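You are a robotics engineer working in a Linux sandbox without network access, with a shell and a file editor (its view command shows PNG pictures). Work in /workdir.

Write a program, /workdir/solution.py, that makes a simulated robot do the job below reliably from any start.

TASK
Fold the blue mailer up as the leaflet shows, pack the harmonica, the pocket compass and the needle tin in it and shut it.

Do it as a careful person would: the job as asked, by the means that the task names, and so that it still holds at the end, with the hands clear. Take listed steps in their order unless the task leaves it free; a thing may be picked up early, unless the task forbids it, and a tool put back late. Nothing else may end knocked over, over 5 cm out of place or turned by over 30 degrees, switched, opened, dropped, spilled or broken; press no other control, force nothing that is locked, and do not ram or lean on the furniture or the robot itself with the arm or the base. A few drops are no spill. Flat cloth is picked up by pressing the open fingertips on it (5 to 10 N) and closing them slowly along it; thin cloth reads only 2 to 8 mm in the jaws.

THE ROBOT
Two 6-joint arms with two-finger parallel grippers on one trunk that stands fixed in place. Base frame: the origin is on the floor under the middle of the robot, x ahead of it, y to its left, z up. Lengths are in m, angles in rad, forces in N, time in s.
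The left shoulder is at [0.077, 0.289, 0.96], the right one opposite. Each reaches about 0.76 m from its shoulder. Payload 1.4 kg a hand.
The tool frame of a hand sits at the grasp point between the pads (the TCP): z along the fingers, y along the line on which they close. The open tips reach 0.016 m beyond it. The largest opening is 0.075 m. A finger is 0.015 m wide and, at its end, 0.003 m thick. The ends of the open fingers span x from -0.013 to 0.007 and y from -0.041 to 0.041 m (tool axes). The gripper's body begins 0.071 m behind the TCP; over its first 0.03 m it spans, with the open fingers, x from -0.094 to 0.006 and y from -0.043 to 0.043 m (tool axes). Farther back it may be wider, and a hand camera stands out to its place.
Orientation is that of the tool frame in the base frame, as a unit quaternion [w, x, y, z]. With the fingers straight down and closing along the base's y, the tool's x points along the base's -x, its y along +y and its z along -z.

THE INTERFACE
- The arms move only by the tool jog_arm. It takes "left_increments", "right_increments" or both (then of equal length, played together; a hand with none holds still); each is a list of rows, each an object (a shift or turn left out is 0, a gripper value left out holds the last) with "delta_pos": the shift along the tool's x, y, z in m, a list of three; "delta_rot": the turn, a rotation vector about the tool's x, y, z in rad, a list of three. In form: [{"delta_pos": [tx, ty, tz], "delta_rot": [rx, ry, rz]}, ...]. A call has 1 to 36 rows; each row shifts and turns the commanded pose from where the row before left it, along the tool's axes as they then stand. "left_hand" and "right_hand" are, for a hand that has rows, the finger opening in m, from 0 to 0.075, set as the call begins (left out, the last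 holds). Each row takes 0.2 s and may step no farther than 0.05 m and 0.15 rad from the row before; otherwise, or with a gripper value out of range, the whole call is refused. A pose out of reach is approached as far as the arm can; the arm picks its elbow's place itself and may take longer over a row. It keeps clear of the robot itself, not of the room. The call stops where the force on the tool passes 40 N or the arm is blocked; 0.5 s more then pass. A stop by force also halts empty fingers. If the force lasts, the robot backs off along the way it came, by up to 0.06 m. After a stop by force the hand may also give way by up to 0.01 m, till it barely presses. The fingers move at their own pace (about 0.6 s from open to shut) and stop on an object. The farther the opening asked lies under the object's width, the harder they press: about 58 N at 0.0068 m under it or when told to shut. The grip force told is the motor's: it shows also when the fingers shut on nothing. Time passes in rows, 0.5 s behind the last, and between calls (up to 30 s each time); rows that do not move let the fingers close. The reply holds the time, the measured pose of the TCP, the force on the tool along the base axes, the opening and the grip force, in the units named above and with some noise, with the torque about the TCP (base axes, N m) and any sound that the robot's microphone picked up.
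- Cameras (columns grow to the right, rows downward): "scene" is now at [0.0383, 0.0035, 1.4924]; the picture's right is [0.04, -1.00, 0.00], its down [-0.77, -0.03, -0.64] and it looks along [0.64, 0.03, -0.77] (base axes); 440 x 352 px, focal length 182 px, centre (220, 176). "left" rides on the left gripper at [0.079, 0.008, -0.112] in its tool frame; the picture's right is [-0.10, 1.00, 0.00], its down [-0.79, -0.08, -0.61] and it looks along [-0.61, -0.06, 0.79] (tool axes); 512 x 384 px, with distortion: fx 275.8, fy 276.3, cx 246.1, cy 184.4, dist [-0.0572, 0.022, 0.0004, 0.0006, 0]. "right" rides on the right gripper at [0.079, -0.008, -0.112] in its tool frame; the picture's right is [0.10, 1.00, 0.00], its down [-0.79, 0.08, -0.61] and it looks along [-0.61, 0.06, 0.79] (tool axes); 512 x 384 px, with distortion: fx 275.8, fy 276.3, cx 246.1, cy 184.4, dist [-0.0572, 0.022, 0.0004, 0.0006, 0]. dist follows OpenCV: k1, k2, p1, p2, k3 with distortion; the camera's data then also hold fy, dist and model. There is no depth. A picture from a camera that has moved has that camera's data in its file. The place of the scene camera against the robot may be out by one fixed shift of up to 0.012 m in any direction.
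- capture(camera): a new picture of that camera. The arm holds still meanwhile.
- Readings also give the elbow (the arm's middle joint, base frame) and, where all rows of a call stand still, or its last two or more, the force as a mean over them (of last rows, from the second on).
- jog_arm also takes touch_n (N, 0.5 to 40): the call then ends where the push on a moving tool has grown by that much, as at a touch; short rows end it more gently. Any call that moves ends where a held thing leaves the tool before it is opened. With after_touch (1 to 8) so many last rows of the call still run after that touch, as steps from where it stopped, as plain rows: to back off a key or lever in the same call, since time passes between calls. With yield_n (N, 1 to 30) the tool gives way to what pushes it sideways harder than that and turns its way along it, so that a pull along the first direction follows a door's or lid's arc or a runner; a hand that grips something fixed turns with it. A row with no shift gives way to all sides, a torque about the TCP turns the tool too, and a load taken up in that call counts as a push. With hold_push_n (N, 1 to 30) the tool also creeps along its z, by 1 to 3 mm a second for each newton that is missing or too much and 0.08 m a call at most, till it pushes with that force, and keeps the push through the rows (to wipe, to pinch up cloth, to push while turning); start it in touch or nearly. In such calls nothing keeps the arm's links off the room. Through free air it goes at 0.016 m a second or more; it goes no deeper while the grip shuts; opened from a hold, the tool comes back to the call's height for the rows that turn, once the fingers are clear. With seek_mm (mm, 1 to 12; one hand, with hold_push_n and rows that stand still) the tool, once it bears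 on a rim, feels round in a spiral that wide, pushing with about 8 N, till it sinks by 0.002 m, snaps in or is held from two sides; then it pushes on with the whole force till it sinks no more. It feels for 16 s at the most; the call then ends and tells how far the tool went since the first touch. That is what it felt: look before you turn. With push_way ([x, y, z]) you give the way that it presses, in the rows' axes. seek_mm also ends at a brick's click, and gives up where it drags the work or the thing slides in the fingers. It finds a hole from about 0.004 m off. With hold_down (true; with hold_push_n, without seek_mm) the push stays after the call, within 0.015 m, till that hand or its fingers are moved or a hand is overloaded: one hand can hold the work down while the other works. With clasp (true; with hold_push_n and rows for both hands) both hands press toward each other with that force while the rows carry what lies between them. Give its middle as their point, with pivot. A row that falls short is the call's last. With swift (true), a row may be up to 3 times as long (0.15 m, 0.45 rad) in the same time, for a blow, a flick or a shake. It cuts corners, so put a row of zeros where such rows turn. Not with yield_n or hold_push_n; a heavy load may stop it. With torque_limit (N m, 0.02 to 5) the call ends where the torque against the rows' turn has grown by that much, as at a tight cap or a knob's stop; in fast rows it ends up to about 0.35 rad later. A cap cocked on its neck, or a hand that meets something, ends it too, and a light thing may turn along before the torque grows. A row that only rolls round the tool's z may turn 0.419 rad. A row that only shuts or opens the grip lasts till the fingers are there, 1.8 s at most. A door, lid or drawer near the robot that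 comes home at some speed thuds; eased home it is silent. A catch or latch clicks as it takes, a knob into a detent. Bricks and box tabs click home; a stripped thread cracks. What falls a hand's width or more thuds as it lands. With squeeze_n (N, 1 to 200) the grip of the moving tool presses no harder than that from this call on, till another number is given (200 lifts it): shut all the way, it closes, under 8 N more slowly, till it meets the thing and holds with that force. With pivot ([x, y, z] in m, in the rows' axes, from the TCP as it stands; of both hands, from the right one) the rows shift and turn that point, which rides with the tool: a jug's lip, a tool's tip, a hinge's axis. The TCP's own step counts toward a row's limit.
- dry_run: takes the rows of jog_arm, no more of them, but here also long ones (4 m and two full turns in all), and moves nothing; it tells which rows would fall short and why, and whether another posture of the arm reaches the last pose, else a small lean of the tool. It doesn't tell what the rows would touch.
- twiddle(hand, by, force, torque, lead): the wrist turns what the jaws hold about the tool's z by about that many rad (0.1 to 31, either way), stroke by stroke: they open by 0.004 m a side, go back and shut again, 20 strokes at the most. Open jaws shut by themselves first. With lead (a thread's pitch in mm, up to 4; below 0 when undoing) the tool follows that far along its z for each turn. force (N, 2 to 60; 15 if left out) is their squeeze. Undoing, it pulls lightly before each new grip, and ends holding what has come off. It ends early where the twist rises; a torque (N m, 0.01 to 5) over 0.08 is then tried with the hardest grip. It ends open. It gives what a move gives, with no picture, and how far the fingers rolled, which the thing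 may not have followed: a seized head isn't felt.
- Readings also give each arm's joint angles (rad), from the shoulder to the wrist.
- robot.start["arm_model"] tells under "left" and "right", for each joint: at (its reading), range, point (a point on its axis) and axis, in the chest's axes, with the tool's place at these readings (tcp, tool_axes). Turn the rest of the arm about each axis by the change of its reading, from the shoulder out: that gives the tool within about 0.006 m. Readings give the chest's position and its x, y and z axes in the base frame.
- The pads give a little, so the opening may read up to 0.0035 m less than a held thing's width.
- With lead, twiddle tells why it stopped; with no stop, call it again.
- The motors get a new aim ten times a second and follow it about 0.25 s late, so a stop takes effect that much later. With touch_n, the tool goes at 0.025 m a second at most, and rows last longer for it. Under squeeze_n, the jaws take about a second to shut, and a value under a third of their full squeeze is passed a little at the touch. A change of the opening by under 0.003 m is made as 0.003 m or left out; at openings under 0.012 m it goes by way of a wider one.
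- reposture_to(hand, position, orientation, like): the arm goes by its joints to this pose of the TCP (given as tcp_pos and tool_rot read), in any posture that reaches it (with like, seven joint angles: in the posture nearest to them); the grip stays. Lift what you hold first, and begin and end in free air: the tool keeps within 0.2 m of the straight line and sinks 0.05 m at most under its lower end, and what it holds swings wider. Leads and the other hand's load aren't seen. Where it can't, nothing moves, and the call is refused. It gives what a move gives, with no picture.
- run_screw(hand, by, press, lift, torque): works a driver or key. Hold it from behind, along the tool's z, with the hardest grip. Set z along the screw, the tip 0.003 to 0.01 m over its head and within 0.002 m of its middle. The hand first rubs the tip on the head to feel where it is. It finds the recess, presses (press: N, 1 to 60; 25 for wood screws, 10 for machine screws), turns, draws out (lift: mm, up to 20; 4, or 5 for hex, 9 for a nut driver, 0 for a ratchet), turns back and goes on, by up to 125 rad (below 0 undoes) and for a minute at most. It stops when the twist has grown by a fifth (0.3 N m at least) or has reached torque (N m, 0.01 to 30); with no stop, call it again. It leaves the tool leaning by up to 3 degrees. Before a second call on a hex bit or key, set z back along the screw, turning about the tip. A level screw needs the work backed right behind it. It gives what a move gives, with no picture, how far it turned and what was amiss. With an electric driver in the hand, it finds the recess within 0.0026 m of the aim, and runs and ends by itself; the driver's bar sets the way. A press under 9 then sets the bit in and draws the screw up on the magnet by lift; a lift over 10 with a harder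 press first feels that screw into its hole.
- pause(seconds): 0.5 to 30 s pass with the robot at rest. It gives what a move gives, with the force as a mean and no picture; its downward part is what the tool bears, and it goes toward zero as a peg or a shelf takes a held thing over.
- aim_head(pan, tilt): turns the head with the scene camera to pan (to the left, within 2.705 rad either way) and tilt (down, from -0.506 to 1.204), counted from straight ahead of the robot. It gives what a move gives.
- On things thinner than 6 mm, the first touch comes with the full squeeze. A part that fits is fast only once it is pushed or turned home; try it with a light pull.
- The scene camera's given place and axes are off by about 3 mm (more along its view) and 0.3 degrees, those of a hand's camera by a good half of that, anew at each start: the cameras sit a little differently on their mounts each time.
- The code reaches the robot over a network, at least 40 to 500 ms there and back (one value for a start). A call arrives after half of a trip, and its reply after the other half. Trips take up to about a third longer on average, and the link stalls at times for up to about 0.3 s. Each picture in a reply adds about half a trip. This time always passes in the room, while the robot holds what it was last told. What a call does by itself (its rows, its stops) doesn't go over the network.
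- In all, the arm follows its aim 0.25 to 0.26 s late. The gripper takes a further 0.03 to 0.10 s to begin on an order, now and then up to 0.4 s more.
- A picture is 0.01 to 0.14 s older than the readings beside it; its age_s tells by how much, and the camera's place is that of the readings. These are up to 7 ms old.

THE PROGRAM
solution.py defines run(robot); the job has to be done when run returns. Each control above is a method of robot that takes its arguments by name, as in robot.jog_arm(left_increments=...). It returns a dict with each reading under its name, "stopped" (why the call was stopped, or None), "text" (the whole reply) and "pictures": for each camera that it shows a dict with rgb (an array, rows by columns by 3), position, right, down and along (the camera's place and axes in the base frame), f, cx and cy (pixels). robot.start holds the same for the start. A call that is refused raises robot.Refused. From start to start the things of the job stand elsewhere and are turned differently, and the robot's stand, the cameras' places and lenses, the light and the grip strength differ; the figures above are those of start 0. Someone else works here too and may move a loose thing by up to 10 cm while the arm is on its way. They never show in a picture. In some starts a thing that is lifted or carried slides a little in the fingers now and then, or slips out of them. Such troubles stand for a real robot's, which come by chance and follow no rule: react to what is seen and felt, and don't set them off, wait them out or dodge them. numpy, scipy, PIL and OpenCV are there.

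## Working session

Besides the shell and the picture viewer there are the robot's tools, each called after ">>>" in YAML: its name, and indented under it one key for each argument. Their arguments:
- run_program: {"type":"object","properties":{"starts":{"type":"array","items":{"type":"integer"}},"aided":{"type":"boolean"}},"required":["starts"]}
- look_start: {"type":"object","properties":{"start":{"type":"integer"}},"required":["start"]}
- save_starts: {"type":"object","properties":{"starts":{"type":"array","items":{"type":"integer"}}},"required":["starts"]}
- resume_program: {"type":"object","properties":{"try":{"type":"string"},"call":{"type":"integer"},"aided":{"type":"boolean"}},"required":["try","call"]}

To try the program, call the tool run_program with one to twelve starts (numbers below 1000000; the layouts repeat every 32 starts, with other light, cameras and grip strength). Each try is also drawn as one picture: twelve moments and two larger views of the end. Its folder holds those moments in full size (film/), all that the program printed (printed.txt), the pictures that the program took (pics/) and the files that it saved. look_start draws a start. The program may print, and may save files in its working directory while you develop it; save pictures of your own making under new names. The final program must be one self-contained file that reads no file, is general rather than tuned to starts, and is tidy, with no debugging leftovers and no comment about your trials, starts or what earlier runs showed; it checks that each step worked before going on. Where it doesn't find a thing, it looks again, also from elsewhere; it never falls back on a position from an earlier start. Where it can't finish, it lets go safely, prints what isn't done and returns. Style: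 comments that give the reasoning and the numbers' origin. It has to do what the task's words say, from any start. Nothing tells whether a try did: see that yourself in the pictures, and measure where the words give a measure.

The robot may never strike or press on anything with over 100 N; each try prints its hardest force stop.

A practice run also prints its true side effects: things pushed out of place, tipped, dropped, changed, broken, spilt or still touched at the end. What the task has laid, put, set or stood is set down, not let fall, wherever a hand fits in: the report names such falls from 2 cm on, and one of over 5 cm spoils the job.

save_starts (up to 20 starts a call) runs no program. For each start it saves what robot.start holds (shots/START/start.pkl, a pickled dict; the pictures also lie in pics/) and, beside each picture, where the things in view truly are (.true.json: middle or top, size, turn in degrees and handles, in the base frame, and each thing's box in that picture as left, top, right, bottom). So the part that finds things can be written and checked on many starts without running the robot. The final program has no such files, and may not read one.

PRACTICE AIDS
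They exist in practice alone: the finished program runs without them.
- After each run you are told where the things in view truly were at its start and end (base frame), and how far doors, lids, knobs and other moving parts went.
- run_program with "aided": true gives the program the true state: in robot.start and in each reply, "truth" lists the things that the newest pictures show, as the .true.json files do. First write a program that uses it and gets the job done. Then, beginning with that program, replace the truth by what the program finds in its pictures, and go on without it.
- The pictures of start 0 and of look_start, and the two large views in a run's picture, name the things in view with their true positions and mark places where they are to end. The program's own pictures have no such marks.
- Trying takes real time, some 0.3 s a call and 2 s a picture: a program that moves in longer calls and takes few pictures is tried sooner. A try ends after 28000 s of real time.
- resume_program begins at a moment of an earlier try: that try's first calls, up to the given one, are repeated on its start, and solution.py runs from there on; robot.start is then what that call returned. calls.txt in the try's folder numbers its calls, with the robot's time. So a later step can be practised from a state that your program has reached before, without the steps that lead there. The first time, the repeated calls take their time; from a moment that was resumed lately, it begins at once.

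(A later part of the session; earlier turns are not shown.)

```bash
cd /workdir; ls dev old/dev4 old/e; wc -l dev/*.py old/dev4/*.py; cat mk.sh; cat dev/a_base.py dev/b_arm.py
```

```text
dev:
a_base.py
b_arm.py
c_box.py
d_see.py
f_room.py
log.py
m_work.py
n_pack.py
x_util.py

old/dev4:
a_base.py
b_arm.py
c_box.py
d_see.py
e1.py
e10.py
e11.py
e12.py
e13.py
e14.py
e15.py
e16.py
e17.py
e18.py
e19.py
e2.py
e20.py
e21.py
e22.py
e23.py
e3.py
e4.py
e5.py
e6.py
e7.py
e8.py
e9.py
log.py
m_job.py
x_util.py

old/e:
e1.py
e10.py
e11.py
e12.py
e13.py
e14.py
e15.py
e16.py
e17.py
e18.py
e19.py
e2.py
e20.py
e21.py
e22.py
e23.py
e3.py
e4.py
e5.py
e6.py
e7.py
e8.py
e9.py
   133 dev/a_base.py
   271 dev/b_arm.py
   116 dev/c_box.py
   330 dev/d_see.py
   140 dev/f_room.py
    66 dev/log.py
   189 dev/m_work.py
   195 dev/n_pack.py
    53 dev/x_util.py
   133 old/dev4/a_base.py
   277 old/dev4/b_arm.py
    98 old/dev4/c_box.py
   264 old/dev4/d_see.py
    18 old/dev4/e1.py
    15 old/dev4/e10.py
    15 old/dev4/e11.py
    14 old/dev4/e12.py
    10 old/dev4/e13.py
    17 old/dev4/e14.py
    20 old/dev4/e15.py
    10 old/dev4/e16.py
    31 old/dev4/e17.py
    32 old/dev4/e18.py
    25 old/dev4/e19.py
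     7 old/dev4/e2.py
    12 old/dev4/e20.py
    46 old/dev4/e21.py
    18 old/dev4/e22.py
    13 old/dev4/e23.py
    13 old/dev4/e3.py
    29 old/dev4/e4.py
    25 old/dev4/e5.py
    28 old/dev4/e6.py
    11 old/dev4/e7.py
    13 old/dev4/e8.py
    15 old/dev4/e9.py
    66 old/dev4/log.py
   446 old/dev4/m_job.py
    53 old/dev4/x_util.py
  3267 total
#!/bin/bash
# usage: mk.sh experiment [state file]
cd /workdir; (cat dev/[a-w]_*.py dev/x_util.py dev/$1.py; echo "RESUME = '$(cat ${2:-/dev/null})'"; cat dev/log.py) > solution.py; python3 -m py_compile solution.py; [ -n "$2" ] && echo "resume $(dirname $2) call $(cut -d' ' -f1 $2)"
import copy
import functools
import re

import numpy as np
import cv2
from scipy.ndimage import map_coordinates
from scipy.spatial import cKDTree
from scipy.spatial.transform import Rotation

MM = 0.001
DEG = np.pi / 180
UP = np.array([0.0, 0.0, 1.0])
DOWN = np.diag([-1.0, 1.0, -1.0])   # fingers down, the hand's camera toward the robot
TABLE = 0.74


class Trouble(Exception):
    """A step has failed in a way that the program can't mend."""


def turn(axis, angle):
    """Rotation matrix about a unit axis (Rodrigues)."""
    x, y, z = axis
    k = np.array([[0, -z, y], [z, 0, -x], [-y, x, 0]])
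    return np.eye(3) + np.sin(angle) * k + (1 - np.cos(angle)) * k @ k


def rot_x(deg):
    return turn((1, 0, 0), deg * DEG)


def rot_y(deg):
    return turn((0, 1, 0), deg * DEG)


def rot_z(deg):
    return turn((0, 0, 1), deg * DEG)


def rot_of(vec):
    angle = np.linalg.norm(vec)
    return turn(vec / angle, angle) if angle > 1e-12 else np.eye(3)


def vec_of(rot):
    if np.trace(rot) > 2.9999:
        return np.array([rot[2, 1] - rot[1, 2], rot[0, 2] - rot[2, 0], rot[1, 0] - rot[0, 1]]) / 2
    return cv2.Rodrigues(np.ascontiguousarray(rot))[0].ravel()


def rot_of_quat(q):
    return Rotation.from_quat([q[1], q[2], q[3], q[0]]).as_matrix()


def unit(v):
    v = np.asarray(v, float)
    return v / np.linalg.norm(v, axis=-1, keepdims=True)


def six(v):
    return np.r_[v, np.zeros(6 - len(v))]


def wrap(deg):
    return (deg + 180) % 360 - 180


def cross(a, b):
    return a[..., [1, 2, 0]] * b[..., [2, 0, 1]] - a[..., [2, 0, 1]] * b[..., [1, 2, 0]]


class Chain:
    """Kinematics of one arm from robot.start['arm_model']."""
    MOVING = [0, 1, 3, 4, 5, 6]   # the third of the seven listed joints has no range

    def __init__(self, start, hand):
        model = start['arm_model'][hand]
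        chest = np.array(start['chest position'])
        self.at = np.array(model['at'])[self.MOVING]
        self.low, self.high = np.array(model['range'])[self.MOVING].T
        self.point = np.array(model['point'])[self.MOVING] + chest
        self.axis = unit(np.array(model['axis'])[self.MOVING])
        self.tcp = np.array(model['tcp']) + chest
        self.rot = Rotation.from_matrix(np.array(model['tool_axes']).T).as_matrix()

    def corrected(self, error):
        """The same arm with its joints' zeros off by error[:6], its foot shifted by error[6:9] and tilted by the rest."""
        twin, tilt, foot = copy.copy(self), rot_of(error[9:]), self.point[0]
        twin.at = self.at - error[:6]
        twin.point, twin.tcp = ((p - foot) @ tilt.T + foot + error[6:9] for p in (self.point, self.tcp))
        twin.axis, twin.rot = self.axis @ tilt.T, tilt @ self.rot
        return twin

    def links(self, q):
        rot, shift, points, axes = np.eye(3), np.zeros(3), [], []
        for point, axis, angle in zip(self.point, self.axis, q - self.at):
            points.append(rot @ point + shift)
            axes.append(rot @ axis)
            step = turn(axis, angle)
            shift = shift + rot @ (point - step @ point)
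            rot = rot @ step
        return rot @ self.tcp + shift, rot @ self.rot, np.array(points), np.array(axes)

    def pose(self, q):
        return self.links(q)[:2]

    def jacobian(self, q, tip=np.zeros(3)):
        """How a point of the tool shifts, and the tool turns, with each joint."""
        pos, rot, points, axes = self.links(q)
        return np.vstack([cross(axes, pos + rot @ tip - points).T, axes.T])

    def solve(self, pos, rot, q, margin=0.0, rounds=30):
        """Joint angles for a pose, from q on, and the miss in m (a turn counts 0.2 m a rad)."""
        for _ in range(rounds):
            p, r, points, axes = self.links(q)
            miss = np.r_[pos - p, 0.2 * vec_of(rot @ r.T)]
            if np.linalg.norm(miss) < 5e-5:
                break
            jac = np.vstack([cross(axes, p - points).T, 0.2 * axes.T])
            step = np.linalg.solve(jac.T @ jac + 5e-5 * np.eye(6), jac.T @ miss)
            step *= min(1.0, 0.5 / np.abs(step).max())
            q = np.clip(q + step, self.low + margin, self.high - margin)
        return q, np.linalg.norm(miss)

    def posture(self, pos, rot, margin=0.0):
        """As solve, but from scratch: elbow up, the arm turned toward where the wrist has to be."""
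        wrist = pos + rot @ np.array([-0.044, 0.0, -0.166]) - self.point[0]
        q = np.array([np.arctan2(wrist[1], wrist[0]) * self.axis[0, 2], 0.6, 1.7, 0.7, np.pi / 2, 0.0])
        _, r, _, axes = self.links(q)
        spin = vec_of(rot @ r.T)
        q[5] = np.clip(spin @ axes[5], self.low[5], self.high[5])
        return self.solve(pos, rot, q, margin)


@functools.lru_cache(64)
def hand_balls(opening, side):
    """The hand as balls (x, y, z, radius in m, tool axes): fingers, slide, motors, camera on its rod."""
    balls = []
    for y in (-1, 1):
        for x, z, r in ((1, 11, 3), (-2, 2, 5), (-12, -6, 4), (-2, -12, 7), (-24, -17, 6), (-4, -28, 9), (-20, -32, 9),
                        (-38, -33, 8), (-5, -48, 11), (-28, -50, 11), (-50, -50, 11), (-70, -54, 11), (-85, -58, 10)):
            balls.append((x, y * (opening / MM / 2 + r * 0.9), z, r))
        balls.append((-4, y * (opening / MM / 2 + 19), -59, 9))
        balls += [(x, 32 * y, -76, 15) for x in (-16, -44, -72)]
    balls += [(-12, 0, -76, 16), (-76, 0, -76, 16)] + [(-44, 0, z, 32) for z in (-95, -125, -155, -185)]
    balls += [(x, 6 * side, -122, 8) for x in (0, 20, 40, 60)] + [(89, 9 * side, -125, 23)]
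    return np.array(balls) * MM


def room_between(a, b):
    return (np.linalg.norm(a[:, None, :3] - b[None, :, :3], axis=2) - a[:, None, 3] - b[None, :, 3]).min()


class Arm:
    """One arm: what it reads, what it was told, and how both differ from where it truly is."""
    STIFFNESS = np.array([80.0, 80.0, 80.0, 10.0, 10.0, 10.0])      # N m / rad
    FRICTION = np.array([0.25, 1.25, 0.7, 0.6, 0.6, 0.55]) * DEG
    load = np.zeros((0, 4))   # what the hand carries, as balls
    PLAY = np.array([0.13, 0.05, 0.0, 0.02, 0.05, 0.08]) * DEG

    def __init__(self, start, hand):
        self.hand = hand
        self.side = 1 if hand == 'left' else -1
        self.nominal = Chain(start, hand)
        self.correct(np.zeros(12))
        self.q_told = np.array(start[hand + '_joint angles'])[Chain.MOVING]
        self.read(start)
        self.band = np.array([-self.FRICTION, self.FRICTION])
        self.opening = self.gap
        self.anchor()
        self.relax()

    def correct(self, error):
        self.error, self.chain = error, self.nominal.corrected(error)

    def angles(self, pos, rot, near):
        """The links' angles from a pose as read: each trails its motor by the gear's play."""
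        q = self.nominal.solve(pos, rot, near, rounds=4)[0]
        return q - self.PLAY * np.tanh((self.q_told - q) / (0.1 * DEG))

    def read(self, reply):
        q = np.array(reply[self.hand + '_joint angles'])[Chain.MOVING]
        self.read_pos = np.array(reply[self.hand + '_tcp_pos'])
        self.read_rot = rot_of_quat(reply[self.hand + '_tool_rot'])
        self.q = self.angles(self.read_pos, self.read_rot, q)
        self.gap = reply[self.hand + '_finger_gap']
        self.force = np.array(reply[self.hand + '_ft_force'])
        self.grip = reply[self.hand + '_gripper_force']

    def anchor(self):
        """At the start and after a stop, the commanded pose is the measured one."""
        self.told = self.read_pos.copy(), self.read_rot.copy()
        self.q_told = self.q.copy()

    def relax(self):
        """Aim at where the arm is, and push no more."""
        self.q_aim = self.q.copy()
        self.lead = np.zeros(6)
        self.push = np.zeros(6)
        self.tip = np.zeros(3)

    def pose(self, q=None, tip=np.zeros(3)):
        pos, rot = self.chain.pose(self.q if q is None else q)
        return pos + rot @ tip, rot

    def lag(self):
        """Shift and turn that would take the working point from where it is to where it is aimed."""
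        (pos, rot), (aim_pos, aim_rot) = self.pose(tip=self.tip), self.pose(self.q_aim, self.tip)
        return np.r_[aim_pos - pos, vec_of(aim_rot @ rot.T)]

    def lacking(self, *ways):
        """The further push along these ways (unit shifts or turns) that would make up the lag along them."""
        ways = np.array([np.r_[way, np.zeros(6 - len(way))] for way in ways])
        jac = ways @ self.chain.jacobian(self.q, self.tip)
        return np.linalg.solve(jac / self.STIFFNESS @ jac.T, ways @ self.lag())

    def balls(self, q=None, opening=None):
        """The hand, wrist and forearm as balls in the base frame."""
        pos, rot, points, _ = self.chain.links(self.q_aim if q is None else q)
        hand = np.vstack([hand_balls(self.opening if opening is None else opening, self.side), self.load])
        hand[:, :3] = hand[:, :3] @ rot.T + pos
        links = [np.r_[points[4], 0.036], np.r_[points[3], 0.042]]
        links += [np.r_[points[3] + s * (points[2] - points[3]), 0.045] for s in (0.25, 0.5)]
        return np.vstack([hand, links])

    def posture(self, pos, rot, tip=np.zeros(3), near=None):
        """Joint readings that put a point of the tool at a true pose."""
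        tcp = pos - rot @ tip
        q, miss = self.chain.posture(tcp, rot) if near is None else self.chain.solve(tcp, rot, near)
        if miss > 2 * MM:
            raise Trouble('the %s hand cannot reach %s (%.0f mm)' % (self.hand, np.round(pos, 3), miss / MM))
        return q

    def reaches(self, pos, rot, tip=(0, 0, 0)):
        """The posture for a pose in a list, or an empty list where it is out of reach or within 3 degrees of a limit."""
        q, miss = self.chain.posture(pos - rot @ np.array(tip) * MM, rot, margin=3 * DEG)
        return [q] if miss < MM else []

    def between(self, postures):
        """Postures from one to the next, a row apart (well under a row's 0.05 m and 0.15 rad)."""
        path = []
        for a, b in zip(postures, postures[1:]):
            speeds = np.array([self.chain.jacobian(a + s * (b - a)) @ (b - a) for s in (0, 0.5, 1)])
            rows = max(np.linalg.norm(speeds[:, :3], axis=1).max() / 0.03, np.linalg.norm(speeds[:, 3:], axis=1).max() / 0.11)
            path += list(np.linspace(a, b, int(rows) + 2)[1:])
        return path

    def learn(self, before):
        """A joint that has just slid in free air rests at the edge of its friction: note how far that lags."""
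        moved, lag = self.q - before, self.wanted() - self.q
        for j in np.nonzero(np.abs(moved) > 0.12 * DEG)[0]:
            self.band[int(moved[j] > 0), j] = lag[j]
        half = np.clip((self.band[1] - self.band[0]) / 2, 0.5 * self.FRICTION, 2 * self.FRICTION)
        self.band = self.band.mean(0) + np.array([-half, half])

    def wanted(self):
        torque = self.chain.jacobian(self.q_aim, self.tip).T @ self.push
        return np.clip(self.q_aim + self.lead + torque / self.STIFFNESS, self.chain.low + 0.01, self.chain.high - 0.01)

    def row(self):
        self.q_told = self.wanted()
        pos, rot = self.nominal.pose(self.q_told)
        old_pos, old_rot = self.told
        shift, spin = old_rot.T @ (pos - old_pos), vec_of(old_rot.T @ rot)
        part = min(1.0, 0.049 / max(np.linalg.norm(shift), 1e-9), 0.148 / max(np.linalg.norm(spin), 1e-9))
        shift, spin = shift * part, spin * part
        self.told = old_pos + old_rot @ shift, old_rot @ rot_of(spin)
        return {'delta_pos': shift.tolist(), 'delta_rot': spin.tolist()}

    def step(self, q, push, tip):
        self.lead = np.clip(self.lead + 6 * (q - self.q_aim), *self.band)
        self.q_aim, self.push, self.tip = q, push, tip
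        return self.row()


class Way:
    """A path for a point of the tool (mm, tool axes), with the push (N, N m) that it is to exert on the way."""

    def __init__(self, arm, tip=(0, 0, 0), speed=0.03):
        self.arm, self.speed = arm, speed
        self.tip = np.array(tip) * MM
        self.q, self.push = arm.q_aim, arm.push
        self.pos, self.rot = arm.pose(self.q, self.tip)
        self.steps = []

    def to(self, pos=None, rot=None, push=None, speed=None, rows=1):
        pos = self.pos if pos is None else np.asarray(pos, float)
        rot = self.rot if rot is None else rot
        push = self.push if push is None else np.r_[push, np.zeros(6 - len(push))]
        speed = speed or self.speed
        spin = vec_of(self.rot.T @ rot)
        n = int(np.ceil(max(rows, np.linalg.norm(pos - self.pos) / speed, np.linalg.norm(spin) / min(0.11, 10 * speed))))
        for s in np.arange(1, n + 1) / n:
            self.q = self.arm.posture(self.pos + s * (pos - self.pos), self.rot @ rot_of(s * spin), self.tip, self.q)
            self.steps.append((self.q, self.push + s * (push - self.push), self.tip))
        self.pos, self.rot, self.push = pos, rot, push
        return self

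    def stay(self, rows):
        self.steps += [(self.q, self.push, self.tip)] * rows
        return self

    def by(self, shift, **more):
        return self.to(self.pos + shift, **more)

    def swing(self, pos, rot):
        return self.through([self.arm.posture(pos, rot, self.tip)])

    def through(self, postures):
        """Through free air by the joints, which can't run into a joint's limit on the way."""
        self.push = np.zeros(6)
        self.steps += [(q, self.push, self.tip) for q in self.arm.between([self.q, *postures])]
        self.q = postures[-1]
        self.pos, self.rot = self.arm.pose(self.q, self.tip)
        return self


class Body:
    def __init__(self, robot):
        self.robot = robot
        self.left, self.right = self.arms = Arm(robot.start, 'left'), Arm(robot.start, 'right')
        self.heard = ''

    def other(self, arm):
        return self.right if arm is self.left else self.left

    def send(self, rows, openings=None, **options):
        args = {arm.hand + '_increments': r for arm, r in rows.items()}
        for arm, opening in (openings or {}).items():
            args[arm.hand + '_hand'] = arm.opening = float(opening)
        reply = self.reply = self.robot.jog_arm(**args, **options)
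        for arm in self.arms:
            arm.read(reply)
        self.heard += ' '.join(re.findall(r'heard: .*', reply['text']))
        for line in reply['text'].split('\n'):
            if not line.startswith(('t:', 'left_', 'right_', 'chest', 'head', 'left joints', 'right joints', 'stops so far')):
                print('   >>', reply['t'], line)
        for arm in rows:
            off = np.linalg.norm(arm.told[0] - arm.read_pos) / MM, np.linalg.norm(vec_of(arm.told[1].T @ arm.read_rot)) / DEG
            if off[0] > 150 or off[1] > 22:
                print('   .. %s ahead %.0f mm %.0f deg' % (arm.hand, *off), np.round((arm.q_told - arm.q) / DEG))
        if 'out of reach' in reply['text']:
            raise Trouble('a row fell short')
        if reply['stopped']:
            for arm in self.arms:
                arm.anchor()
        return reply['stopped']

    def follow(self, *ways, openings=None, **options):
        """Play the ways together. One stop may be a mere jolt in the force reading: both arms then take up their
        aims again. A second one means that something is in the way."""
        count, first, jolts = max(len(way.steps) for way in ways), 0, 0
        while first < count:
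            rows, least = {way.arm: [] for way in ways}, 1.0
            for i in range(first, min(first + 36, count)):
                for way in ways:
                    rows[way.arm].append(way.arm.step(*way.steps[min(i, len(way.steps) - 1)]))
                least = min(least, room_between(self.left.balls(), self.right.balls()))
            if least < 0.015:
                print('   !! hands near: %.0f mm' % (least / MM))
            if least < 0:
                raise Trouble('the hands would meet')
            stopped = self.send(rows, openings, **options)
            if not stopped:
                first, openings = first + 36, None
                continue
            jolts += 1
            if jolts > 1:
                for arm in self.arms:
                    arm.relax()
                raise Trouble(stopped)
            row = re.search(r'row (\d+)', stopped)
            first = min(count - 1, first + max(0, int(row.group(1)) - 2 if row else 0))
            for way in ways:
                way.arm.q_aim, way.arm.push, way.arm.tip = way.steps[min(first, len(way.steps) - 1)]
            self.send({arm: [arm.row() for _ in range(5)] for arm in self.arms})

    def rest(self, *arms, rows=1, opening=None, **options):
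        ways = [Way(arm, arm.tip / MM).stay(rows) for arm in arms]
        self.follow(*ways, openings=None if opening is None else dict.fromkeys(arms, opening), **options)

    def settle(self, *arms, within=1.0 * MM, rounds=4):
        """In free air: nudge each joint across its friction until the hand is where it was aimed."""
        self.rest(*arms)
        for _ in range(rounds):
            before = {}
            for arm in arms:
                lag = arm.lag()
                if np.linalg.norm(lag[:3]) < within and np.linalg.norm(lag[3:]) < 1.2 * DEG:
                    continue
                miss, behind = arm.q_aim - arm.q, arm.wanted() - arm.q
                lever = np.linalg.norm(arm.chain.jacobian(arm.q, arm.tip)[:3], axis=0) + 0.03
                for j in np.nonzero(np.abs(miss) * lever > 0.4 * within)[0]:
                    way = int(miss[j] > 0)
                    if (behind[j] - arm.band[way, j]) * miss[j] > 0:
                        arm.band[way, j] = behind[j]
                    arm.lead[j] = arm.band[way, j]
                before[arm] = arm.q
            if not before:
                break
            self.rest(*before, rows=2)
            for arm, q in before.items():
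                arm.learn(q)
```

```bash
cd /workdir; cat dev/c_box.py dev/d_see.py
```

```text
CARD = 3.0   # mm; the creases lie in the middle of this thickness


class Panel:
    """A piece of the blank as it lies flat (mm): its crease, the way from there outward, and its outline.

    The outline starts and ends on the crease. u runs from the front wall to the lid, v to the left, w up."""

    def __init__(self, name, parent, outward, outline):
        self.name, self.parent = name, parent
        self.outline = np.c_[np.array(outline, float), np.zeros(len(outline))]
        self.outward = np.array([*outward, 0.0])
        self.axis = cross(self.outward, UP)
        self.hinge = (self.outline[0] + self.outline[-1]) / 2 + UP * CARD / 2
        corners = self.outline[:, :2].astype(np.float32)
        grid = np.mgrid[-120:280:6, -222:222:6].reshape(2, -1).T.astype(float)
        grid = grid[((grid > corners.min(0)) & (grid < corners.max(0))).all(1)]
        points = [p for p in grid if cv2.pointPolygonTest(corners, tuple(p), False) > 0]
        for a, b in zip(corners, np.roll(corners, 1, axis=0)):
            points += list(np.linspace(a, b, int(np.linalg.norm(b - a) / 5) + 2))
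        self.cloud = np.c_[points, np.full(len(points), CARD / 2)]
        rim = np.linspace(self.outline, np.roll(self.outline, -1, axis=0), 3, endpoint=False).reshape(-1, 3)
        self.slab = np.vstack([rim, rim + UP * CARD])


def blank_panels():
    def both_halves(half, mirror):
        return half + [(u * mirror[0], v * mirror[1]) for u, v in half[::-1]]

    def across_v(half):
        return both_halves(half, (1, -1))

    def across_u(half, side):
        return both_halves([(u, v * side) for u, v in half], (-1, 1))

    panels = [
        Panel('floor', None, (1, 0), across_v([(-51.5, 88.3), (51.5, 88.3)])),
        Panel('front wall', 'floor', (-1, 0), across_v([(-51.5, 85), (-114.3, 85), (-114.3, 11), (-105, 5)])),
        Panel('back wall', 'floor', (1, 0), across_v([(51.5, 85), (114.4, 85)])),
        Panel('lid', 'back wall', (1, 0), across_v([(114.4, 77), (214.1, 77)])),
        Panel('tuck flap', 'lid', (1, 0),
              across_v([(214.1, 72.4), (250.9, 72.4), (259.8, 69.9), (266.8, 63.9), (271.2, 54.5)]))]
    ear = [(54.5, 85), (54.5, 129), (57.5, 132.4), (96.7, 132.5), (111, 107.7), (112.5, 85)]
    wing = [(116.5, 77), (117, 85), (124.7, 98.6), (135.3, 111.5), (148.6, 123.2), (160.7, 131.3), (189, 130.8), (207.9, 77)]
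    for hand, side in (('left', 1), ('right', -1)):
        out = (0, side)
        panels += [
            Panel(hand + ' front ear', 'front wall', out, [(-u, v * side) for u, v in ear]),
            Panel(hand + ' back ear', 'back wall', out, [(u, v * side) for u, v in ear]),
            Panel(hand + ' outer wall', 'floor', out, across_u([(52.7, 88.3), (52.7, 151.3)], side)),
            Panel(hand + ' wall top', hand + ' outer wall', out, across_u([(48.8, 151.3), (48.8, 158.1)], side)),
            Panel(hand + ' inner wall', hand + ' wall top', out, across_u([(48.8, 158.1), (45.7, 219.6)], side)),
            Panel(hand + ' lid wing', 'lid', out, [(u, v * side) for u, v in wing])]
    return {panel.name: panel for panel in panels}


PANELS = blank_panels()
CREASES = list(PANELS)[1:]


def carries(crease, name):
    """Whether a panel moves when this crease folds."""
    return name is not None and (name == crease or carries(crease, PANELS[name].parent))


class Mailer:
    """Where the mailer's floor lies (m, degrees) and how far each crease is folded (degrees)."""

    def __init__(self, x, y, yaw, folds=None):
        self.x, self.y, self.yaw = x, y, yaw
        self.folds = {**dict.fromkeys(CREASES, 0.0), **(folds or {})}
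        self.frames = {'floor': (rot_z(yaw), np.array([x, y, TABLE]))}

    @classmethod
    def of(cls, state):
        return cls(*state[:3], dict(zip(CREASES, state[3:])))

    def state(self):
        return np.array([self.x, self.y, self.yaw, *self.folds.values()])

    def folded(self, folds):
        return Mailer(self.x, self.y, self.yaw, {**self.folds, **folds})

    def moved(self, x, y, yaw):
        return Mailer(x, y, yaw, self.folds)

    def sweep(self, creases, *keys, step):
        """The mailer as these creases go from each set of angles to the next, at most a step apart."""
        keys = np.array(keys, float)
        angles = [np.linspace(a, b, int(np.ceil(np.abs(b - a).max() / step)) + 1)[1:] for a, b in zip(keys, keys[1:])]
        return [self.folded(dict(zip(creases, row))) for row in np.vstack(angles)]

    def frame(self, name='floor'):
        """Turn and shift that take a panel from the flat drawing (in m) to the base frame."""
        if name not in self.frames:
            panel = PANELS[name]
            rot, shift = self.frame(panel.parent)
            fold = turn(panel.axis, self.folds[name] * DEG)
            self.frames[name] = rot @ fold, shift + rot @ (panel.hinge - fold @ panel.hinge) * MM
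        return self.frames[name]

    def point(self, flat, name='floor'):
        rot, shift = self.frame(name)
        return np.asarray(flat, float) * MM @ rot.T + shift

    def way(self, flat, name='floor'):
        return np.asarray(flat, float) @ self.frame(name)[0].T

    def local(self, point, name='floor'):
        rot, shift = self.frame(name)
        return (point - shift) @ rot / MM

    def cloud(self):
        return np.vstack([self.point(panel.cloud, name) for name, panel in PANELS.items()])


class Camera:
    """A camera, and by what shift and turn (its own axes) it sits otherwise than it is told to."""

    def __init__(self, start, name, arm=None):
        self.name, self.arm = name, arm
        self.error = np.zeros(6)
        self.doubt = np.array([1.5 * MM] * 3 + [0.2 * DEG] * 3 if arm else [8 * MM] * 3 + [0.4 * DEG] * 3)
        if arm:
            pos, rot = View.told_pose(start['pictures'][name])
            self.mount = arm.read_rot.T @ (pos - arm.read_pos), arm.read_rot.T @ rot


def blueness_of(rgb):
    """About +0.3 on the card, -0.3 on the wood and 0 on what is grey, in light or shade."""
    red, _, blue = np.moveaxis(rgb.astype(np.float32), 2, 0)
    return (blue - red) / (blue + red + 20)


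def hand_hulls(opening):
    """The hand as its own camera sees it: the corners (m, tool axes) of each finger and of the body."""
    finger = np.array([(8, -1, 17), (8, 4, 17), (-6, -1, 17), (-6, 4, 17), (7, 18, -36), (6, 29, -54), (6, 29, -70),
                       (8, -1, -70), (-94, -1, -52), (-94, 27, -52), (-50, 12, -24)]) + (0, opening / MM / 2, 0)
    body = np.array([(x, y, z) for x in (4, -50) for y in (-48, 48) for z in (-66, -130)])
    return finger * MM, finger * (MM, -MM, MM), body * MM


class View:
    """A picture with its camera's pose, and the pixels that the robot itself covers in it."""

    def __init__(self, camera, picture, arms):
        self.camera = camera
        self.rgb = np.asarray(picture['rgb'])
        self.size = np.array(self.rgb.shape[1::-1])
        self.focal = np.array([picture['f'], picture.get('fy', picture['f'])])
        self.centre = np.array([picture['cx'], picture['cy']])
        self.dist = picture.get('dist', np.zeros(5))
        self.told = self.told_pose(picture)
        if camera.arm:
            rot = self.told[1] @ camera.mount[1].T
            self.q = camera.arm.angles(self.told[0] - rot @ camera.mount[0], rot, camera.arm.q)
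        self.slack = np.zeros(6)   # play in the joints, different in each picture
        self.marks = None
        self.place()
        self.hidden = np.zeros(self.size[::-1], np.uint8)
        for arm in arms:
            pos, rot = arm.pose()
            for hull in hand_hulls(arm.gap):
                if arm is camera.arm or ((hull @ rot.T + pos - self.pos) @ self.rot[:, 2]).min() > 0.02:
                    self.paint(self.hidden, self.project(hull @ rot.T + pos))
            for *centre, radius in [] if arm is camera.arm else arm.balls(arm.q):
                depth = (centre - self.pos) @ self.rot[:, 2]
                if depth > radius + 0.01:
                    pixel = np.clip(self.project(np.array(centre)), -3e3, 3e3).astype(int).tolist()
                    cv2.circle(self.hidden, pixel, int(self.focal[0] * (radius + 0.004) / depth), 1, -1)

    def blueness(self):
        return blueness_of(self.rgb) * (1 - self.hidden)

    def cardness(self):
        return np.clip((self.blueness - 0.03) / 0.1, -1, 1) * (1 - self.hidden)

    @staticmethod
    def told_pose(picture):
        axes = np.array([picture['right'], picture['down'], picture['along']]).T
        return np.array(picture['position']), Rotation.from_matrix(axes).as_matrix()

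    def place(self):
        pos, rot = self.told
        if self.camera.arm:
            pos, rot = self.camera.arm.pose(self.q, self.camera.mount[0])
            rot = rot @ self.camera.mount[1]
        error = self.camera.error + self.slack
        self.pos, self.rot = pos + rot @ error[:3], rot @ rot_of(error[3:])

    def project(self, points):
        """Pixels of points in the base frame; those behind the lens or far outside land far outside."""
        local = (points - self.pos) @ self.rot
        depth = np.maximum(local[..., 2], 0.005)
        x, y = local[..., 0] / depth, local[..., 1] / depth
        k1, k2, p1, p2, _ = self.dist
        r2 = np.minimum(x * x + y * y, 2.0)
        gain = 1 + k1 * r2 + k2 * r2 * r2
        xy = np.clip(x * y, -1, 1)
        bent = np.stack([x * gain + 2 * p1 * xy + p2 * (r2 + 2 * np.minimum(x * x, 2)),
                         y * gain + 2 * p2 * xy + p1 * (r2 + 2 * np.minimum(y * y, 2))], -1)
        return bent * self.focal + self.centre

    def from_above(self, image, middle, half, step, height, outside=0, steep=False):
        """The image laid onto a level plane: rows run along x and columns along y, around a middle."""
        spans = (at + np.arange(-round(h / step), round(h / step) + 1) * step for at, h in zip(middle, np.broadcast_to(half, 2)))
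        x, y = np.meshgrid(*spans, indexing='ij')
        pixels = self.project(np.stack([x, y, np.full_like(x, height)], -1)).astype(np.float32)
        if steep:   # seen flatter than 26 degrees, things are drawn out to twice their height and more
            pixels[np.hypot(x - self.pos[0], y - self.pos[1]) > 2 * (self.pos[2] - height)] = -9
        return cv2.remap(image, pixels[..., 0], pixels[..., 1], cv2.INTER_LINEAR, borderValue=outside)

    @staticmethod
    def paint(mask, pixels):
        cv2.fillConvexPoly(mask, cv2.convexHull(np.round(np.clip(pixels, -3e3, 3e3) * 8).astype(np.int32)), 1, shift=3)

    def shadow(self, mailer):
        """The pixels that the mailer would cover."""
        mask = np.zeros(self.size[::-1], np.uint8)
        slabs = [mailer.point(panel.slab, name) for name, panel in PANELS.items()]
        for pixels in np.split(self.project(np.vstack(slabs)), np.cumsum([len(slab) for slab in slabs[:-1]])):
            self.paint(mask, pixels)
        return mask

    def misfit(self, mailer):
        """Of the pixels that the mailer would cover, how many show wood, and how many there are."""
        covered = (self.shadow(mailer) > 0) & (self.hidden == 0)
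        return np.array([(self.blueness[covered] < -0.1).sum(), covered.sum()])


def rim_points():
    """Points every 4 mm along the edges of all panels: panel, place, way along the edge, way outward."""
    rows = []
    for index, panel in enumerate(PANELS.values()):
        for a, b in zip(panel.outline, np.roll(panel.outline, -1, axis=0)):
            length, along = np.linalg.norm(b - a), unit(b - a)
            outward = cross(along, UP)
            outward *= np.sign(outward @ (a - panel.outline.mean(0)))
            if length > 9:
                rows += [np.r_[index, a + s * along, along, outward] for s in np.linspace(3, length - 3, int(length / 4))]
    rows = np.array(rows)
    return rows[:, 0].astype(int), rows[:, 1:4], rows[:, 4:7], rows[:, 7:]


RIM_PANEL, RIM_PLACE, RIM_ALONG, RIM_OUTWARD = rim_points()
RIM_MOVED = np.array([[carries(crease, name) for crease in CREASES] for name in PANELS])[RIM_PANEL]


def rim_frames(mailer):
    rots, shifts = (np.array(part)[RIM_PANEL] for part in zip(*(mailer.frame(name) for name in PANELS)))
    return rots, shifts


def mark_edges(view, mailer, reach):
    """Find, within reach (px) of where the model puts it, each bit of the outline that stands out against wood."""
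    rots, shifts = rim_frames(mailer)
    place, along, outward = (np.einsum('nij,nj->ni', rots, part) for part in (RIM_PLACE * MM, RIM_ALONG, RIM_OUTWARD))
    sight, face = view.pos - place - shifts, rots[:, :, 2]
    # Of the card's two faces, the outline belongs to the far one where the cut edge is seen, else to the near one.
    upper = ((sight * face).sum(1) > 0) != ((sight * outward).sum(1) > 0)
    flat = RIM_PLACE + UP * np.where(upper, CARD - 0.2, 0.2)[:, None]
    points = np.einsum('nij,nj->ni', rots, flat * MM) + shifts
    pixels = view.project(points)
    normals = unit(view.project(points + along * MM) - pixels + 1e-9)[:, ::-1] * [1, -1]
    beyond = view.project(points + (outward + face * np.where(upper, 1, -1)[:, None]) * MM) - pixels
    normals *= np.sign((normals * beyond).sum(1))[:, None]

    def sample(image, offsets, order):
        at = pixels[:, None] + offsets[None, :, None] * normals[:, None]
        return map_coordinates(image, [at[..., 1], at[..., 0]], order=order, cval=0)

    free = (sample(view.shadow(mailer), np.array([2.0, 4.5]), 0) == 0).all(1) & ((points - view.pos) @ view.rot[:, 2] > 0.03)
    free &= (np.abs(pixels - view.size / 2) < view.size / 2 - 4).all(1)
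    offsets = np.arange(-reach - 3, reach + 3.1, 0.5)
    blue = sample(view.blueness, offsets, 1)
    drop = np.where((blue[:, :-12] > 0.1) & (blue[:, 12:] < -0.08), blue[:, 4:-8] - blue[:, 8:-4], 0)
    best = (drop * np.exp(-0.5 * (offsets[6:-6] / reach) ** 2)).argmax(1)
    weight = np.where(np.abs(np.arange(drop.shape[1]) - best[:, None]) <= 3, np.maximum(drop, 0), 0)
    found = pixels + normals * ((weight @ offsets[6:-6]) / (weight.sum(1) + 1e-9))[:, None]
    seen = np.nonzero(free & (drop.max(1) > 0.12))[0]
    view.marks = seen, flat[seen], found[seen], normals[seen]


def fit(mailer, views, doubts, prior, spread, slack=1.0, calibrate=False, rounds=3):
    """The mailer, moved and folded until its outline lies on the views' marks (robust Gauss-Newton).

    doubts: how far x, y, yaw and each crease may be from the prior. spread: the miss (px) at which a mark counts half.
    slack: a factor on the play allowed to each picture's pose. With calibrate, the joints' zeros and the cameras'
    mounts are fitted too."""
    cameras = list(dict.fromkeys(view.camera for view in views)) if calibrate else []
    for _ in range(rounds):
        away, sigma = [mailer.state() - prior.state()], [doubts]
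        for camera in cameras:
            away += [camera.error, camera.arm.error if camera.arm else np.zeros(12)]
            sigma += [camera.doubt, np.r_[[2 * DEG] * 6, 8 * MM, 8 * MM, 4 * MM, [0.6 * DEG] * 3]]
        away += [view.slack for view in views]
        sigma += [np.array([0.6 * MM] * 3 + [0.15 * DEG] * 3) * slack] * len(views)
        away, sigma = np.concatenate(away), np.concatenate(sigma) + 1e-9
        normal, pull = np.eye(len(away)), -away / sigma
        rots, shifts = rim_frames(mailer)
        axes = np.array([UP] + [mailer.way(PANELS[name].axis, name) for name in CREASES])
        pivots = np.array([mailer.point((0, 0, 0))] + [mailer.point(PANELS[name].hinge, name) for name in CREASES])
        for index, view in enumerate(views):
            seen, flat, found, normals = view.marks
            points = np.einsum('nij,nj->ni', rots[seen], flat * MM) + shifts[seen]
            pixels = view.project(points)
            miss = ((found - pixels) * normals).sum(1)
            slope = np.stack([((view.project(points + 1e-5 * e) - pixels) * normals).sum(1) / 1e-5 for e in np.eye(3)], 1)

            def turning(axes, pivots):
                return cross(points, slope) @ axes.T - slope @ cross(axes, pivots).T

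            jac = np.zeros((len(seen), len(away)))
            jac[:, :2] = slope[:, :2]
            jac[:, 2:len(doubts)] = turning(axes, pivots) * DEG
            jac[:, 3:len(doubts)] *= RIM_MOVED[seen]
            by_camera = -np.c_[slope @ view.rot, turning(view.rot.T, np.tile(view.pos, (3, 1)))]
            first = len(doubts) + 18 * len(cameras) + 6 * index
            jac[:, first:first + 6] = by_camera
            if calibrate:
                first, arm = len(doubts) + 18 * cameras.index(view.camera), view.camera.arm
                jac[:, first:first + 6] = by_camera
                if arm:
                    _, _, joints, joint_axes = arm.chain.links(view.q)
                    jac[:, first + 6:first + 18] = -np.c_[turning(joint_axes, joints), slope, turning(np.eye(3), joints[[0] * 3])]
            # Neighbouring marks share their errors, so each counts as if it were good to 1 px only.
            weight = 1 / (1 + (miss / spread) ** 2)
            jac *= sigma
            normal += jac.T @ (jac * weight[:, None])
            pull += jac.T @ (weight * miss)
            view.miss = miss
        step = np.linalg.solve(normal, pull) * sigma
        mailer = Mailer.of(mailer.state() + step[:len(doubts)])
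        rest = iter(step[len(doubts):].reshape(-1, 6))
        for camera in cameras:
            camera.error, error = camera.error + next(rest), np.r_[next(rest), next(rest)]
            if camera.arm:
                camera.arm.correct(camera.arm.error + error)
        for view in views:
            view.slack = view.slack + next(rest)
            view.place()
    return mailer


def scan(prior, views, doubts):
    """The rough match that fit needs to start from: try each doubtful number in turn, in ever finer steps, for the
    mailer that covers the most card and the least wood. A shift by one doubt has to gain 150 px."""
    def score(state):
        mailer = Mailer.of(state)
        gain = sum(cv2.sumElems(view.cardness * view.shadow(mailer))[0] * (1 if view.camera.arm else 4) for view in views)
        return gain - 150 * (((state - prior.state()) / doubts) ** 2).sum()

    state = prior.state()
    widths = doubts / np.r_[3 * MM, 3 * MM, 1.2, [3.0] * len(CREASES)]
    best = score(state)
    for step, count in ((0.5, 4), (0.33, 2), (0.17, 2), (0.08, 2)):
        for index in np.argsort(-widths):
            if widths[index] * step < 0.3:
                break
            around = state
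            for k in (*range(-count, 0), *range(1, count + 1)):
                trial = around + k * step * doubts * (np.arange(len(doubts)) == index)
                gain = score(trial)
                if gain > best:
                    best, state = gain, trial
    return Mailer.of(state)


def refine(mailer, views, doubts, prior, reaches=(8, 5, 3), slack=1.0):
    for reach in reaches:
        for view in views:
            mark_edges(view, mailer, reach if view.camera.arm else max(2, reach // 2))
        mailer = fit(mailer, views, doubts, prior, reach / 4, slack)
    return mailer


def doubts_of(shift=0.0, yaw=0.0, creases=None):
    return np.array([shift, shift, yaw] + [(creases or {}).get(name, 0.0) for name in CREASES]) + 1e-9


def search_flat(view, middle, half, yaws):
    """The flat blank's best match in a view laid onto the table, and the share of it that is seen blue there."""
    step, size = 5 * MM, 56
    blue = view.from_above(np.clip(view.blueness / 0.2, -1, 1), middle, half + size * step, step, TABLE + 2 * MM)
    best = None
    for yaw in yaws:
        shape = np.zeros((2 * size + 1,) * 2, np.uint8)
        for panel in PANELS.values():
            corners = (panel.outline * MM @ rot_z(yaw).T)[:, 1::-1] / step + size
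            cv2.fillPoly(shape, [np.round(corners * 8).astype(np.int32)], 1, shift=3)
        pattern = 2 * shape.astype(np.float32) - cv2.dilate(shape, np.ones((7, 7), np.uint8))
        _, score, _, (column, row) = cv2.minMaxLoc(cv2.matchTemplate(blue, pattern, cv2.TM_CCORR))
        if best is None or score > best[0]:
            share = (blue[row:row + len(shape), column:column + len(shape)][shape > 0] > 0.5).mean()
            centre = np.array(middle) + (np.array([row, column]) - (len(blue) - len(shape)) / 2) * step
            best = score, Mailer(*centre, yaw), share
    return best[1:]


def align(view, mailer):
    """Mark the flat blank's outline in a view whose camera may be centimetres and degrees from where it is read."""
    seen, _ = search_flat(view, (mailer.x, mailer.y), 0.08, mailer.yaw + np.arange(-12, 13, 2))
    spin = rot_z(mailer.yaw - seen.yaw)
    pos = mailer.point((0, 0, 0)) + spin @ (view.pos - seen.point((0, 0, 0)))
    view.slack = np.r_[view.rot.T @ (pos - view.pos), vec_of(view.rot.T @ spin @ view.rot)]
    view.place()
    refine(mailer, [view], doubts_of(), mailer, (14, 9, 5, 3), slack=30)
    view.slack = np.zeros(6)
    view.place()


def calibrate(prior, views):
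    mailer = prior
    for spread in (30, 8, 2):
        mailer = fit(mailer, views, doubts_of(0.02, 3), prior, spread, calibrate=True, rounds=2)
    for view in views:
        mark_edges(view, mailer, 3)
    return fit(mailer, views, doubts_of(0.02, 3), prior, 0.6, calibrate=True)


def tie_fingertips(views):
    """Shift the arm's tool to where its own camera sees the two open fingertips.

    The fingers are the only thing that is grey in all the views, so the views' median shows them alone."""
    view, camera, arm = views[0], views[0].camera, views[0].camera.arm
    grey = cv2.resize(np.median([np.abs(blueness_of(v.rgb)) for v in views], axis=0), None, fx=4, fy=4, interpolation=cv2.INTER_CUBIC)
    view.slack = np.zeros(6)
    view.place()
    pos, rot = arm.pose(view.q)
    corners = pos + np.array([(6, -39, 14), (6, 39, 14)]) * MM @ rot.T
    found = []
    for column, row in np.round(4 * view.project(corners)).astype(int):
        patch = grey[row - 48:row + 64, column - 48:column + 48]
        _, parts = cv2.connectedComponents((patch < np.percentile(patch, (3, 70)).mean()).astype(np.uint8))
        rows, columns = np.nonzero(parts == np.bincount(parts[-1], parts[-1] > 0).argmax())
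        apex = np.array([columns[rows < rows.min() + 8].mean() + column - 48, rows.min() + row - 48])
        found.append((apex - 1.5) / 4)
    slope = np.stack([(view.project(corners + MM * way) - view.project(corners)).ravel() for way in rot.T], 1)
    shift = np.linalg.lstsq(slope, (np.array(found) - view.project(corners)).ravel(), rcond=None)[0]
    if np.linalg.norm(shift) < 8:
        arm.chain.tcp = arm.chain.tcp + arm.chain.rot @ shift * MM
        camera.error[:3] -= camera.mount[1].T @ shift * MM
```

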